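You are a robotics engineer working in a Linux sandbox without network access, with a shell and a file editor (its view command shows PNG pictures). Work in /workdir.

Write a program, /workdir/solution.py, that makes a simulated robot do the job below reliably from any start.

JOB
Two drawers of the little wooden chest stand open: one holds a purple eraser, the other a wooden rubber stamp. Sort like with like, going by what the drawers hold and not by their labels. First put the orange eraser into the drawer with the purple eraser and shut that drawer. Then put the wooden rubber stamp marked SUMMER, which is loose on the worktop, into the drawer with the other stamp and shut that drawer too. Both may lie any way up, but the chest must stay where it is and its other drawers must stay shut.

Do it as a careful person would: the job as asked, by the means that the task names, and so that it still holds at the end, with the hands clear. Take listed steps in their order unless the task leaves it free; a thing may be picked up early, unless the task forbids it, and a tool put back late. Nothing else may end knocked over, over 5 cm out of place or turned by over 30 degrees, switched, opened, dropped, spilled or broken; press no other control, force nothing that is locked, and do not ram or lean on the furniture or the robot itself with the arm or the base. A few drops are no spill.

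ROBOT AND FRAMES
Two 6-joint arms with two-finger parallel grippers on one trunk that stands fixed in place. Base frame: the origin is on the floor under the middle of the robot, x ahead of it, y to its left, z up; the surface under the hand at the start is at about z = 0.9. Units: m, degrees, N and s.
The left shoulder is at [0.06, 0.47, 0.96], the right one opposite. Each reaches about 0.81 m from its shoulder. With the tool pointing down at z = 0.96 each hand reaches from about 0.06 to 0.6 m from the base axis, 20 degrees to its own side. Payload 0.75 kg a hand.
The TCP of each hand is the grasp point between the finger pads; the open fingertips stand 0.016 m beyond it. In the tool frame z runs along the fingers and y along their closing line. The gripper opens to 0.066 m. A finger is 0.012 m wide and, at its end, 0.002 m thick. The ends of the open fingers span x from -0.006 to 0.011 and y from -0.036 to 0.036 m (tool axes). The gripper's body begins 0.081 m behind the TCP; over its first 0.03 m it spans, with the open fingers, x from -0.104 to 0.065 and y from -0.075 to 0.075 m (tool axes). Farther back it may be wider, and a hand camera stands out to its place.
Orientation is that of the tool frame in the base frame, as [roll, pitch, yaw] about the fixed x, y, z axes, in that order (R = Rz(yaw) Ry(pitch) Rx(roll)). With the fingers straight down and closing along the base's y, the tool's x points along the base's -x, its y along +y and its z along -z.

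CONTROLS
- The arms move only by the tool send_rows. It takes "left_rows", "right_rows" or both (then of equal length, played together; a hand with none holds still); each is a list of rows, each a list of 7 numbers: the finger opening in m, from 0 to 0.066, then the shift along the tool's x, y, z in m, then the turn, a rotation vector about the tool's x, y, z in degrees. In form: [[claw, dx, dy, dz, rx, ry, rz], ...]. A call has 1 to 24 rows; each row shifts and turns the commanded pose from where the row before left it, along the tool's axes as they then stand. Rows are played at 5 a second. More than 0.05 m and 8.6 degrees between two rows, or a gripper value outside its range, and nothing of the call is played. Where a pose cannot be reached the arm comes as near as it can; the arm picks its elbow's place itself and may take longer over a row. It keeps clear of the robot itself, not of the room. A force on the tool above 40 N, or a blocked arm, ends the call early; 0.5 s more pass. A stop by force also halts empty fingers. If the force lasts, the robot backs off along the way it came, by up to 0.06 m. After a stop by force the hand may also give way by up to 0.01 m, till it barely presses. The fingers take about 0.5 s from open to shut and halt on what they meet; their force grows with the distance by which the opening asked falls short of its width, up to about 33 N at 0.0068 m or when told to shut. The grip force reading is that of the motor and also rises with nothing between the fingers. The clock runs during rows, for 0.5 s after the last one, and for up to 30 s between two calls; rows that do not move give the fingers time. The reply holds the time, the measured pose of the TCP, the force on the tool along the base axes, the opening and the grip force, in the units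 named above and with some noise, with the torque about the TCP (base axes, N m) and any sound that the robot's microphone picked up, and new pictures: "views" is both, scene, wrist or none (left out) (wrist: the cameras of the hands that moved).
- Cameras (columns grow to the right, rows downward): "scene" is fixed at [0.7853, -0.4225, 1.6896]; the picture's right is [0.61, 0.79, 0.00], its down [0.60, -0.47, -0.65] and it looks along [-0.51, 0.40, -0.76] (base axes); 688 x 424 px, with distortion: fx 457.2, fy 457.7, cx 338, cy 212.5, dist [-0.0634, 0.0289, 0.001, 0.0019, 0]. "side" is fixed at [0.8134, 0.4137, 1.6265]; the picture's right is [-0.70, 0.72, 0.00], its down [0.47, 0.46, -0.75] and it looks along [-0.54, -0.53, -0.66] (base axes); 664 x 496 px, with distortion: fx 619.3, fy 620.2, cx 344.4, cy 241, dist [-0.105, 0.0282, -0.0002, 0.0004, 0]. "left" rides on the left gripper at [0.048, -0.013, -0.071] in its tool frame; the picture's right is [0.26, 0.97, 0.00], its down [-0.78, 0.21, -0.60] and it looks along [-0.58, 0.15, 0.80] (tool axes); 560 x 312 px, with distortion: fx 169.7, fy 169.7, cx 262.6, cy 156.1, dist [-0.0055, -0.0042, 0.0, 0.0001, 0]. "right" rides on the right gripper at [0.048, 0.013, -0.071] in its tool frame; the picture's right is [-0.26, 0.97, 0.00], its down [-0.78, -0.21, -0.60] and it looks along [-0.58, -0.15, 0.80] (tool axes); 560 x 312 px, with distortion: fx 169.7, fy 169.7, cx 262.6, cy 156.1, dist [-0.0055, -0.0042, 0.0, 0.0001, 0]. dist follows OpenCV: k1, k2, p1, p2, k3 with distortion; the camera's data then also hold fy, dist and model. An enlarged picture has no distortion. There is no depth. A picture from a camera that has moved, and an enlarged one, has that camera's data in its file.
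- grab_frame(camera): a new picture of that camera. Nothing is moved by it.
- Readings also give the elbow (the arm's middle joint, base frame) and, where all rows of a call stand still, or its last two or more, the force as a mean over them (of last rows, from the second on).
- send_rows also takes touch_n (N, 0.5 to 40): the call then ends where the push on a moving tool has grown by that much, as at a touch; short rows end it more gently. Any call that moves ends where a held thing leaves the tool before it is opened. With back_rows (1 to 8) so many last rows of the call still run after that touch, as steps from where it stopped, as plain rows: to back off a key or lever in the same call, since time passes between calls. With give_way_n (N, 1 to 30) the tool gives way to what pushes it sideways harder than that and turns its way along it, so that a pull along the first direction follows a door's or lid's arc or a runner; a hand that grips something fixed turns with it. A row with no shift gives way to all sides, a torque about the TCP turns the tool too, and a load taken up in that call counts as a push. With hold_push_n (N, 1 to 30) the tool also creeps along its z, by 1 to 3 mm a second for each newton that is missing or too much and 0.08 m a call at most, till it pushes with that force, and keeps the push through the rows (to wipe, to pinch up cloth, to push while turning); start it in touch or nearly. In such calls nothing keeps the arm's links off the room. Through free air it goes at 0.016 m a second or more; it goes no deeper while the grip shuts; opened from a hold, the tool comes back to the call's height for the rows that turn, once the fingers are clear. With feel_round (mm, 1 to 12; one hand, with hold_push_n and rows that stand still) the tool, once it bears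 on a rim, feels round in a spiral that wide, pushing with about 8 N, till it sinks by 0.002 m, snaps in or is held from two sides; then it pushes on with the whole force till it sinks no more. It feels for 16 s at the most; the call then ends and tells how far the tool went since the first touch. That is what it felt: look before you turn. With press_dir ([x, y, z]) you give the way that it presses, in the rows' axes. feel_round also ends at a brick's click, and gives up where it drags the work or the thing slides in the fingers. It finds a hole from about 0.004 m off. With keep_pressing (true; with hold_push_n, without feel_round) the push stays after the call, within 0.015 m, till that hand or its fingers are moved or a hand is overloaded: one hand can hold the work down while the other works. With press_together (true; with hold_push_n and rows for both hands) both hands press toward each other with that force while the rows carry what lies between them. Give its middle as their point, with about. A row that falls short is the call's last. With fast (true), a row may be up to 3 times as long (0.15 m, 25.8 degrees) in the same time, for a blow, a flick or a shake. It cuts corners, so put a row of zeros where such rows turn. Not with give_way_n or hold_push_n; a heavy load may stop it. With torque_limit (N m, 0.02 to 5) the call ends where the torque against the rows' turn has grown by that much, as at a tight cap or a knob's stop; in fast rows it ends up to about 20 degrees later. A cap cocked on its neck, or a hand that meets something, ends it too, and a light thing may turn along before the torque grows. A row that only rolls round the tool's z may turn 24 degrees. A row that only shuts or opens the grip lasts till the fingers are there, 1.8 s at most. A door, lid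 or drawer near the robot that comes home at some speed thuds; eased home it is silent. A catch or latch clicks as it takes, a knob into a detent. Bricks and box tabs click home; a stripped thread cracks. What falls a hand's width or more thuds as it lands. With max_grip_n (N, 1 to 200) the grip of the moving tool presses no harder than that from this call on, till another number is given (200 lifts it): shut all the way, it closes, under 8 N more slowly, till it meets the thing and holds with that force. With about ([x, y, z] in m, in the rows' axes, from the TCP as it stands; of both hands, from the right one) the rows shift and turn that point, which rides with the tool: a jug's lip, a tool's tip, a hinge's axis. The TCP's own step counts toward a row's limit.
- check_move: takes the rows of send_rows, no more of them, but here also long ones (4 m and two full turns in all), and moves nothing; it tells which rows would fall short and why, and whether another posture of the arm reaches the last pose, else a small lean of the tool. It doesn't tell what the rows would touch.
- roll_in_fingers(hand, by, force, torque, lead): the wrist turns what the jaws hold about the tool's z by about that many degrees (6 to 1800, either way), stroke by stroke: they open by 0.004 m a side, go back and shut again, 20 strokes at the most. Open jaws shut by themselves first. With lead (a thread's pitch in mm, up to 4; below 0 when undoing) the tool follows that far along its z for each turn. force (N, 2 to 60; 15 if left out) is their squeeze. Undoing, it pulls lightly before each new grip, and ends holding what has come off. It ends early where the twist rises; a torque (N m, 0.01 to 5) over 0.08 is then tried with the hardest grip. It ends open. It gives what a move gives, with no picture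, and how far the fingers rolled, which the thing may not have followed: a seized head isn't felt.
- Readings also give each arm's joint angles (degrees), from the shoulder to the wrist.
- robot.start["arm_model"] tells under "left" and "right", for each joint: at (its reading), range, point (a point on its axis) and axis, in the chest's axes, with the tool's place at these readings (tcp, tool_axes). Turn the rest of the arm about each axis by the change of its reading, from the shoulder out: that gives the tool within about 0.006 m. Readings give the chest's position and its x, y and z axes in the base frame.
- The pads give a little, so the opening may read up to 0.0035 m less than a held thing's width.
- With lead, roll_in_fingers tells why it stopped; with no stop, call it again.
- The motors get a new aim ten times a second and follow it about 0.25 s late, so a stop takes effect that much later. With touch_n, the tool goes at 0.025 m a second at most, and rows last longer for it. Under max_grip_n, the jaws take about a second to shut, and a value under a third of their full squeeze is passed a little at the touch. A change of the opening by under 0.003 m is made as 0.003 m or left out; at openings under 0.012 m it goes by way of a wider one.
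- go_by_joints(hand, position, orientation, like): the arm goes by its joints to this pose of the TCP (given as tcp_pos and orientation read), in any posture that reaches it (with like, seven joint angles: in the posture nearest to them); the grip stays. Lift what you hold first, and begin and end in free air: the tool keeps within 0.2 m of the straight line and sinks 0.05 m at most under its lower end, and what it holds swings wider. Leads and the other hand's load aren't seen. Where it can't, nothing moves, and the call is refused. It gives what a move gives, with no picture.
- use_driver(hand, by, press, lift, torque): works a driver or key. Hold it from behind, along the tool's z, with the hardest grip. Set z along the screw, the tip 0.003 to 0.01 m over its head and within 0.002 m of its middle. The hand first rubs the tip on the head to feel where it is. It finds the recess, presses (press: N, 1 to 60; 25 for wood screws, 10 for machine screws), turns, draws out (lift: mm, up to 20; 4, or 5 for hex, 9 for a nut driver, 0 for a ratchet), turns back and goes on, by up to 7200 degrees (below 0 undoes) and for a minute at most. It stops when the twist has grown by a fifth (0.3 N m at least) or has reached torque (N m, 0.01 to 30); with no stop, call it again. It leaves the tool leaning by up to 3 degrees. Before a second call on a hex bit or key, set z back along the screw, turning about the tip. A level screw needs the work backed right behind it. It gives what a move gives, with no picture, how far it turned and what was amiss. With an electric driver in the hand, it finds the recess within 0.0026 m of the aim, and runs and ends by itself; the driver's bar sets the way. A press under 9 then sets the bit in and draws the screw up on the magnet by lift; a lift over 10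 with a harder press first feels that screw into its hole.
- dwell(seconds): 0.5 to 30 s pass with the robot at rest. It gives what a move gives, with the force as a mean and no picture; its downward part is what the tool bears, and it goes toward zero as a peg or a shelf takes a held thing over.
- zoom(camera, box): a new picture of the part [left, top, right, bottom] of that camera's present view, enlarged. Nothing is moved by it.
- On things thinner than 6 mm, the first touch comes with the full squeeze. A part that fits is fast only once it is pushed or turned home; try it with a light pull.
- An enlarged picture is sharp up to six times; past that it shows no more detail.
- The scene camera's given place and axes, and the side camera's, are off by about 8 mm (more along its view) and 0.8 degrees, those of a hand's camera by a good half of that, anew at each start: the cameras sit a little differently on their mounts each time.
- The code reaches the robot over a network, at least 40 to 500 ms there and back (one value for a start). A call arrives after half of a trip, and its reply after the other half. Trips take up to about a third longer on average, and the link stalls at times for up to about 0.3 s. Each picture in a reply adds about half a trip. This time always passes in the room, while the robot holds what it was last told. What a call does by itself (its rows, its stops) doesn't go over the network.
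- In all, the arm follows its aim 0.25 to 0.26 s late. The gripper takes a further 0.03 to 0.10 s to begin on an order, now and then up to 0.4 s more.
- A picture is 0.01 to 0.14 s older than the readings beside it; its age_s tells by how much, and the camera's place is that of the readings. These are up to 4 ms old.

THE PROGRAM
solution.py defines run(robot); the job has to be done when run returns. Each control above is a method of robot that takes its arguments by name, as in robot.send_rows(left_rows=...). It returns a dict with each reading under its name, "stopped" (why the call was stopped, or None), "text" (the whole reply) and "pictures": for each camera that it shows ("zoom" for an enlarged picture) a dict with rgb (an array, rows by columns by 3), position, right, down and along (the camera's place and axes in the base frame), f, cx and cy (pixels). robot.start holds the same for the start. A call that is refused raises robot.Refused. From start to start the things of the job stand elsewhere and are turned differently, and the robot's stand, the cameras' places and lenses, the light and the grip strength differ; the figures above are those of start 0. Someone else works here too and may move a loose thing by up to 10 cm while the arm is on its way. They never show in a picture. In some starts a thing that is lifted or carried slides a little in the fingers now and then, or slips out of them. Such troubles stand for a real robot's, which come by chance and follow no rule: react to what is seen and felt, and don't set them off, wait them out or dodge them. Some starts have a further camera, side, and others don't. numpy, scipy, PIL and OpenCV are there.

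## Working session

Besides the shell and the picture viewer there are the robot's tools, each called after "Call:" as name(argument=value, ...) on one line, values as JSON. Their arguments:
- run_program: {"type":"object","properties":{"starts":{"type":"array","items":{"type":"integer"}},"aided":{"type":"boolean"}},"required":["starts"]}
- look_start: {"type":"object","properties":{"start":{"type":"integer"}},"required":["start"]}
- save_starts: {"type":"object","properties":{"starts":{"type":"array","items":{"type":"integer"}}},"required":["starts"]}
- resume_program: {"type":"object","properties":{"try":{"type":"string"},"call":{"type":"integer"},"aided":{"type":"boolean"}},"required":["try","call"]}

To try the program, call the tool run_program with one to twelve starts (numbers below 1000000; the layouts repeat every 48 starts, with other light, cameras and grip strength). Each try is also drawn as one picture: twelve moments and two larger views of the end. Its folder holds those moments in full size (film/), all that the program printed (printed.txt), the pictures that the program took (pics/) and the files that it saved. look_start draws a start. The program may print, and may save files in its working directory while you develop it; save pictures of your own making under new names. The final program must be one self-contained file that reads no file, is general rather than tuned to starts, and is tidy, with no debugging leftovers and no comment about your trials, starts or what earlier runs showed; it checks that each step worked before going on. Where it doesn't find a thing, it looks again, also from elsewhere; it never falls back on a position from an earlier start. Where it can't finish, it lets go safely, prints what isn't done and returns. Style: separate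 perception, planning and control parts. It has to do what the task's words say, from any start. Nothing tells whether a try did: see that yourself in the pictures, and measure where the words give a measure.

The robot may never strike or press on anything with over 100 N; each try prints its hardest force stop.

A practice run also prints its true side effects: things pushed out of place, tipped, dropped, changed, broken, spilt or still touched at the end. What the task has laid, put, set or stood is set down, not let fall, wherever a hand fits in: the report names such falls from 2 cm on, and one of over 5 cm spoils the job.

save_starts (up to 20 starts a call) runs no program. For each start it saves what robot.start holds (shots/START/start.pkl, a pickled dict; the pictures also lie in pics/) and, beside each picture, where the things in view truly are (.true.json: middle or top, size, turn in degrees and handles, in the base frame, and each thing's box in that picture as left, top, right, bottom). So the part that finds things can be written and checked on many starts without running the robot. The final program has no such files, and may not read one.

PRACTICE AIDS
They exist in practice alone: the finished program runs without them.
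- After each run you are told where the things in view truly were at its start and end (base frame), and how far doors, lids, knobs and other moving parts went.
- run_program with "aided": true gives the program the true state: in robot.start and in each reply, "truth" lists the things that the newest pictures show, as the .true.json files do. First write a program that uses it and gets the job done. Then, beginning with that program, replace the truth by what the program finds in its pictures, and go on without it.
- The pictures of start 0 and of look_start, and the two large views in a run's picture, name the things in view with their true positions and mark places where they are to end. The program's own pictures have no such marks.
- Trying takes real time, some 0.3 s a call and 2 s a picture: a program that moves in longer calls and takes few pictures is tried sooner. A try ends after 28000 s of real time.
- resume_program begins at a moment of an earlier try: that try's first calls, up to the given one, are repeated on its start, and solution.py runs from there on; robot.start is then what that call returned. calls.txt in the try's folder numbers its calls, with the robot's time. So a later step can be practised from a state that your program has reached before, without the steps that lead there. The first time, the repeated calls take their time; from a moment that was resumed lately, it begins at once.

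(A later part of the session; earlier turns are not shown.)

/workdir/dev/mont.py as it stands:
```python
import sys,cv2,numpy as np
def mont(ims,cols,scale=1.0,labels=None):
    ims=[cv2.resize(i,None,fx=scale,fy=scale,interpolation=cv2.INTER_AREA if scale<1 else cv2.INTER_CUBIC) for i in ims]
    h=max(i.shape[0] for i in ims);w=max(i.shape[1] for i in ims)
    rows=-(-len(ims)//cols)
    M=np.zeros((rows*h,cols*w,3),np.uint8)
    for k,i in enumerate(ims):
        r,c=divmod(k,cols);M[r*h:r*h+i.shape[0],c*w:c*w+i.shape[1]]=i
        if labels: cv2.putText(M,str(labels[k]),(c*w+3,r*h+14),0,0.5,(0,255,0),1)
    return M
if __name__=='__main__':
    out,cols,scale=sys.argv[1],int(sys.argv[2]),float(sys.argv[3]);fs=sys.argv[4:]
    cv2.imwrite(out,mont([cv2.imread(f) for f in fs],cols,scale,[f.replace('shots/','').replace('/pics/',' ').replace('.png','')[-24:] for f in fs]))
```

```bash
cd /workdir; for s in 163 141; do echo == $s; grep -v "register\|drawer_out\|follow_chest\|find_held\|plan_stowing\|plan_staging\| line " runs/020_start$s/log.txt | sed -n 6,75p | awk '/Done: put/{print;exit}{print}' | cut -c1-185; done
```

```text
== 163
  [13] find_in_drawer right f5 mk 0.78 sh 0.42 n 68 su 1.9 corr [0. 0. 0.] 0.0 -> [ 547.1 -108.1  971.4] rpy[-0. -0. 90.] ERR [-0.2  0.3  0.4] yaw-0 T(0)
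[13] glance 0 
  [16] find_thing side  -> None
  [22] find_thing side f8 mk 0.02 sh 0.71 n 42 su 3.0 corr [0. 0. 0.] 0.0 -> None
  [25] find_thing scene f10 mk 0.97 sh 0.73 n 105 su 1.8 corr [-0.  -0.   0.1] 0.0 -> [ 413.5 -304.5  906. ] rpy[  0.  -0. 146.] ERR [-0.7 -0.5 -0. ] yaw1 T(0)
  [29] find_thing scene f12 mk 0.96 sh 0.74 n 90 su 2.6 corr [-0.2 -0.  -0.4] 0.0 -> [490.8 -79.9 913.1] rpy[-0.  0. 81.] ERR [-0.3  0.7  0.1] yaw1 T(0)
   holds False [-108.6 -169.8   11.4]
[31] drag orange eraser
  plan_drag -62.3 [ 46.3 -11.8  15.5] rpy[ 120.    0. -125.]
  plan_drag -0.0 [-26.3  -3.8  22. ] rpy[180.   0.   1.]
  [33] find_again right f14 mk 0.93 sh 0.69 n 111 su 1.0 corr [-1.4 -1.7 -4.2] 1.1 -> [ 409.6 -305.3  906. ] rpy[  0.  -0. 146.] ERR [-4.6 -1.3 -0. ] yaw0 T(0)
  [35] find_again right f15 mk 0.93 sh 0.71 n 114 su 0.7 corr [0.  0.5 1.9] 0.3 -> [ 409.7 -305.4  905.9] rpy[  0.  -0. 146.] ERR [-4.4 -1.4 -0.1] yaw0 T(0)
    [37] push T[75.0, 75.0] ch[ 600. -100.  952.] y-90 t0 ff [-0. -0. -4.] e [ 0.8 -0.9 -2.2] F [ 4.   1.6 11.5] w0.0
    [38] push T[75.0, 75.0] ch[ 600. -100.  952.] y-90 t0 ff [-0. -0. -4.] e [ 0.4  1.5 -3.1] F [15.2  8.3  1. ] w0.0
  [41] find_again right f16 mk 0.64 sh 0.18 n 29 su 3.4 corr [0. 0. 0.] 0.0 -> None
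>> Trying again: the orange eraser isn't where it was.
[42] locate orange eraser
  [45] find_thing right f18 mk 0.93 sh 0.70 n 66 su 2.2 corr [-0.3 -0.3 -1.8] 0.2 -> [ 405.1 -302.4  906.1] rpy[  0.   0. 146.] ERR [-2.1 -0.3  0.1] yaw0 T(0)
   holds False [-117.2 -167.5   11.5]
[45] plan_pick -> right  [6.8 5.5] None
[45] pick orange eraser right  [6.8 5.5]
  [48] find_again right f19 mk 0.93 sh 0.68 n 106 su 0.8 corr [-2.9  1.4 -3.6] 1.3 -> [ 402.4 -302.3  906.1] rpy[  0.   0. 145.] ERR [-4.8 -0.2  0.1] yaw-0 T(0)
  [51] find_again right f20 mk 0.93 sh 0.69 n 110 su 1.2 corr [-0.4  1.   2. ] 0.4 -> [ 402.4 -302.5  906.1] rpy[ -0.   0. 145.] ERR [-4.8 -0.5  0.1] yaw-0 T(0)
[55] put_in purple eraser
  plan_release 5.0 [-36.  -78.7  39.1 -18.6  -3.1   4. ]
   DROP orange eraser 0.045
>> Trying again: dropped for practice.
[65] locate orange eraser
  [68] find_thing right  -> None
  [72] find_thing scene f26 mk 0.97 sh 0.75 n 87 su 2.3 corr [-0.  -0.1  0.2] 0.0 -> [ 410.6 -266.7  906. ] rpy[   0.   -0. -165.] ERR [-0.4 -0.7 -0. ] yaw1 T(180)
   holds False [-110.4 -139.9   11.4]
[72] plan_pick -> right  [1.9 7.5] None
[72] pick orange eraser right  [1.9 7.5]
  [74] find_again right f27 mk 0.93 sh 0.69 n 111 su 0.8 corr [-0.4 -0.8 -2.8] 0.4 -> [ 409. -266.  906.] rpy[   0.   -0. -165.] ERR [-2.  0. -0.] yaw0 T(180)
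  [76] find_again right f28 mk 0.93 sh 0.64 n 103 su 1.0 corr [-0.1  0.1  2.2] 0.2 -> [ 409.2 -265.7  906. ] rpy[   0.   -0. -165.] ERR [-1.8  0.3 -0. ] yaw0 T(180)
[80] put_in purple eraser
  plan_release 5.0 [-36.  -78.6  38.7 -19.7  -1.    4.3]
   DROP orange eraser 0.07
>> Trying again: dropped for practice.
[89] locate orange eraser
  [91] find_thing right  -> None
  [95] find_thing scene f34 mk 0.93 sh 0.72 n 116 su 1.3 corr [-0.1 -0.1 -0.1] 0.0 -> [ 264.  -190.9  906. ] rpy[-0.  0. 61.] ERR [-0.7  0.8  0. ] yaw0 T(180)
   holds False [-264.9  -49.6   11.5]
[95] plan_pick -> right  [6.7 5.7] None
[95] pick orange eraser right  [6.7 5.7]
  [97] find_again right f35 mk 0.93 sh 0.68 n 107 su 1.4 corr [ 1.1 -1.6 -4.6] 0.6 -> [ 263.3 -188.4  906.1] rpy[-0.  0. 61.] ERR [-1.3  3.3  0.1] yaw0 T(180)
  [99] find_again right f36 mk 0.93 sh 0.67 n 107 su 0.9 corr [0.5 0.5 1.7] 0.4 -> [ 263.3 -188.1  906. ] rpy[-0.  0. 61.] ERR [-1.4  3.6  0. ] yaw0 T(180)
[103] put_in purple eraser
  plan_release 4.9 [-36.  -78.7  38.8 -18.6  -2.    4.3]
   DROP orange eraser 0.02
>> Trying again: dropped for practice.
[112] locate orange eraser
  [114] find_thing right  -> None
  [117] find_thing scene  -> None
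  [119] find_thing side  -> None
[119] search_drawer orange eraser 0  12 12 10 12 10 4
  [121] find_in_drawer right f44 mk 0.96 sh 0.61 n 98 su 5.5 corr [0. 0. 0.] 0.0 -> [ 496.3 -179.   994.4] rpy[143.   6.  87.] ERR [ -4.3 -14.4   5.4] yaw87 T(90)
   holds False [-43.1 -39.4 108.2]
[121] plan_pick -> None
[121] drag orange eraser
  plan_drag -3.8 [ 7.1 -3.6 23.2] rpy[-155.   35.   74.]
  plan_drag -1.7 [-20.1  -9.8  22. ] rpy[180.   0.  62.]
>> Trying again: no hand can get at the orange eraser.
[122] locate orange eraser
  [124] find_thing right  -> None
  [127] find_thing side  -> None
  [130] find_thing right  -> None
[130] search_drawer orange eraser 0  12 12 10 12 10 4
  [132] find_in_drawer right f49 mk 0.87 sh 0.80 n 107 su 2.8 corr [0. 0. 0.] 0.0 -> [ 523.5 -178.3  966.5] rpy[53. -0. 92.] ERR [ 22.9 -13.9 -22.5] yaw-89 T(90)
   holds False [-17.8 -39.2  78.1]
== 141
  [13] find_in_drawer right f5 mk 0.90 sh 0.62 n 101 su 1.9 corr [0. 0. 0.] 0.0 -> [545.  -48.2 971.4] rpy[-0. -0. 90.] ERR [-0.5  0.   0.4] yaw0 T(0)
[13] glance 0 
  [17] find_thing side f7 mk 0.97 sh 0.78 n 124 su 1.4 corr [0.2 0.1 0.3] 0.0 -> [ 475.  -168.6  906. ] rpy[  0.   0. -76.] ERR [-0.2  0.1 -0. ] yaw-0 T(0)
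  [23] find_thing side f9 mk 0.03 sh 0.55 n 51 su 1.0 corr [0. 0. 0.] 0.0 -> None
  [26] find_thing scene f11 mk 0.80 sh 0.54 n 87 su 3.0 corr [ 0.4  0.  -0.6] 0.0 -> [555.7 116.2 913.1] rpy[  0.   0. 164.] ERR [-0.8  0.4  0.1] yaw1 T(0)
   holds False [-58.8 -87.9  11.5]
[28] drag orange eraser
  plan_drag -1.9 [-25.8  -6.1  20.6] rpy[133.  30. 153.]
  plan_drag -0.2 [15.2  3.3 23.6] rpy[180.  15. -17.]
  [30] find_again right f13 mk 0.94 sh 0.81 n 117 su 0.4 corr [-2.  -0.2 -0.7] 0.7 -> [ 474.4 -170.5  906. ] rpy[  0.   0. -76.] ERR [-0.8 -1.8 -0. ] yaw0 T(0)
  [32] find_again right f14 mk 0.94 sh 0.85 n 68 su 0.4 corr [-0.  -0.7  1. ] 0.2 -> [ 474.5 -170.4  906. ] rpy[  0.   0. -75.] ERR [-0.8 -1.7 -0. ] yaw0 T(0)
    [34] push T[75.0, 75.0] ch[600. -50. 952.] y-90 t0 ff [-0. -0. -4.] e [ 0.5  0.3 -0.4] F [ 4.4  2.4 10.9] w0.0
    [36] push T[75.0, 75.0] ch[600. -50. 952.] y-90 t0 ff [-0. -0. -4.] e [ 1.5 -0.7  0.6] F [14.9  8.3  2.3] w0.0
  [39] find_again right f15 mk 0.94 sh 0.83 n 80 su 2.1 corr [-1.5 -0.1 -0.7] 0.9 -> [ 405.6 -171.7  906. ] rpy[  0.   0. -85.] ERR [-2.7 -0.6 -0. ] yaw2 T(0)
   holds False [-132.8  -91.5   11.5]
[39] plan_pick -> right  [-20.9  -3.5] None
[39] pick orange eraser right  [-20.9  -3.5]
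  [41] find_again right f16 mk 0.93 sh 0.81 n 131 su 0.4 corr [-0.3  0.4 -0.6] 0.3 -> [ 405.9 -171.9  906. ] rpy[  0.   0. -85.] ERR [-2.3 -0.8 -0. ] yaw1 T(0)
  [43] find_again right f17 mk 0.93 sh 0.78 n 125 su 0.4 corr [ 0.6 -0.5 -0. ] 0.2 -> [ 405.7 -171.7  906. ] rpy[  0.   0. -85.] ERR [-2.6 -0.6 -0. ] yaw1 T(0)
[47] put_in purple eraser
  plan_release 3.4 [-36.  -77.3  -0.3  -5.7   1.8   4. ]
   DROP orange eraser 0.07
>> Trying again: dropped for practice.
[57] locate orange eraser
  [60] find_thing right f22 mk 0.62 sh 0.29 n 57 su 2.7 corr [0. 0. 0.] 0.0 -> None
  [64] find_thing scene f24 mk 0.95 sh 0.75 n 134 su 1.3 corr [-0.   0.1 -0.2] 0.0 -> [395.  -87.8 906. ] rpy[ -0.   0. -78.] ERR [0.2 0.3 0. ] yaw-0 T(0)
   holds False [-139.5   -6.8   11.5]
[64] plan_pick -> left  [-28.5   0. ] [362.1 -49.3 906. ] rpy[  0.   0. -86.]
[64] pick orange eraser left  [-28.5   0. ]
  [66] find_again left f25 mk 0.93 sh 0.78 n 139 su 2.3 corr [ 4.5 -7.2  7.6] 7.0 -> [395.4 -93.7 906. ] rpy[ -0.   0. -78.] ERR [ 0.6 -5.6  0. ] yaw-0 T(0)
  [68] find_again left f26 mk 0.93 sh 0.78 n 137 su 0.6 corr [0.9 1.3 0.1] 0.4 -> [395.3 -93.7 906. ] rpy[  0.   0. -78.] ERR [ 0.5 -5.6  0. ] yaw-0 T(0)
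[75] set_down [362.1 -49.3 906. ] rpy[  0.   0. -86.]
[79] let_go 0.0400
   holds False [-176.1   31.1   11.4]
[81] plan_pick -> right  [0.5 9.1] None
[81] pick orange eraser right  [0.5 9.1]
  [84] find_again right f29 mk 0.93 sh 0.77 n 124 su 1.3 corr [ 3.6 -3.1 -3.7] 2.0 -> [365.1 -49.7 906. ] rpy[ -0.   0. -85.] ERR [ 6.6 -2.4  0. ] yaw0 T(0)
  [86] find_again right f30 mk 0.93 sh 0.72 n 116 su 1.3 corr [ 1.6 -0.3  1.6] 0.8 -> [365.3 -49.4 906. ] rpy[ -0.   0. -85.] ERR [ 6.8 -2.   0. ] yaw1 T(0)
[90] put_in purple eraser
  plan_release 4.8 [-36.  -78.8  38.5 -20.7 -84.3   4. ]
   DROP orange eraser 0.03
>> Trying again: dropped for practice.
[100] locate orange eraser
  [102] find_thing right  -> None
  [109] find_thing scene f36 mk 0.64 sh 0.40 n 85 su 2.2 corr [0. 0. 0.] 0.0 -> None
  [115] find_thing side f38 mk 0.11 sh 0.33 n 60 su 2.0 corr [0. 0. 0.] 0.0 -> None
[115] search_drawer orange eraser 0  12 12 10 12 10 4
  [117] find_in_drawer right f40 mk 0.46 sh 0.68 n 105 su 4.4 corr [0. 0. 0.] 0.0 -> [ 516.9 -125.9  968.2] rpy[-12.   4. -90.] ERR [ 14.9  -7.6 -20.8] yaw-54 T(90)
   holds True [-22.4 -46.9  77.6]
>> Done: put the orange eraser with the purple eraser
```

View /workdir/runs/020_start141/film.png

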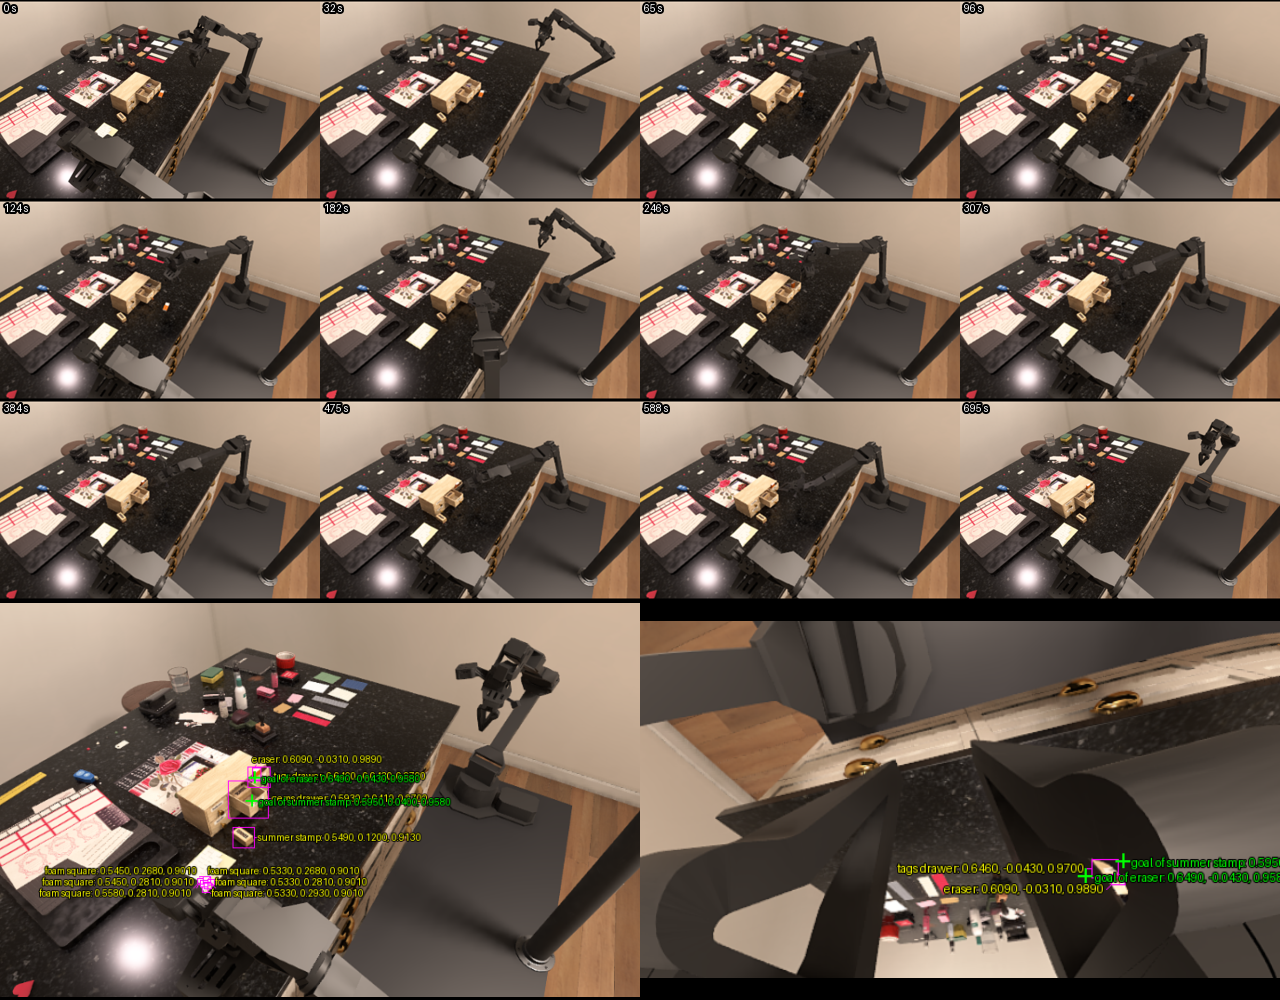

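```bash
cd /workdir; grep "push\|plan_drag\|DROP\|find_in_drawer" runs/020_start99/log.txt | cut -c1-170 | sed -n 3,16p; python dev/mont.py /tmp/m.png 3 1 runs/020_start163/f044* runs/020_start163/f049* runs/020_start141/f040* $(ls runs/020_start99/f*find_in_drawer* | sed -n 3,5p)
```

```text
  plan_drag -1.3 [19.7  0.9 23.6] rpy[180.  39.  -2.]
  plan_drag -1.0 [-21.   -3.7  22.4] rpy[-180.    3.   77.]
    [28] push T[75.0, 75.0] ch[650. 100. 952.] y-90 t0 ff [-0. -0. -4.] e [ 0.5  0.1 -1.2] F [ 9.5  9.3 15.1] w0.0
    [29] push T[75.0, 75.0] ch[650. 100. 952.] y-90 t0 ff [-0. -0. -4.] e [ 4.3 -2.  -0.9] F [-10.8 -14.3   0.5] w0.0
   DROP orange eraser 0.07
   DROP orange eraser 0.02
  [104] find_in_drawer left f36 mk 0.96 sh 0.90 n 98 su 3.2 corr [0. 0. 0.] 0.0 -> [566.1  -3.6 988.7] rpy[ 90. -52. -29.] ERR [ 0.9 -0.  -0.3] yaw-0 T(90)
  [108] find_in_drawer left f38 mk 0.93 sh 0.74 n 103 su 0.4 corr [0. 0. 0.] 0.0 -> [565.5  -3.6 988.8] rpy[ 90. -53. -29.] ERR [ 0.3 -0.1 -0.2] yaw-0 T(90)
  [111] find_in_drawer left f40 mk 0.93 sh 0.79 n 127 su 0.4 corr [0. 0. 0.] 0.0 -> [565.1  -3.4 989.1] rpy[ 90. -53. -29.] ERR [-0.   0.2  0.1] yaw-0 T(90)
   DROP orange eraser 0.02
  [154] find_in_drawer left f53 mk 0.50 sh 0.74 n 112 su 1.0 corr [0. 0. 0.] 0.0 -> [551.6   6.6 969.6] rpy[77.  1. 86.] ERR [ 22.5   2.3 -18.4] yaw86 T(61)
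  plan_drag -10.5 [-13.4  -1.6  28.7] rpy[-166.   36.   89.]
  plan_drag -12.1 [-9.9 -2.1 28.9] rpy[-167.   27.  171.]
  [167] find_in_drawer left f59 mk 0.50 sh 0.80 n 121 su 0.8 corr [0. 0. 0.] 0.0 -> [558.6   7.  966.9] rpy[ 9. -0. 87.] ERR [ 29.4   2.6 -21.1] yaw87 T(61)
```

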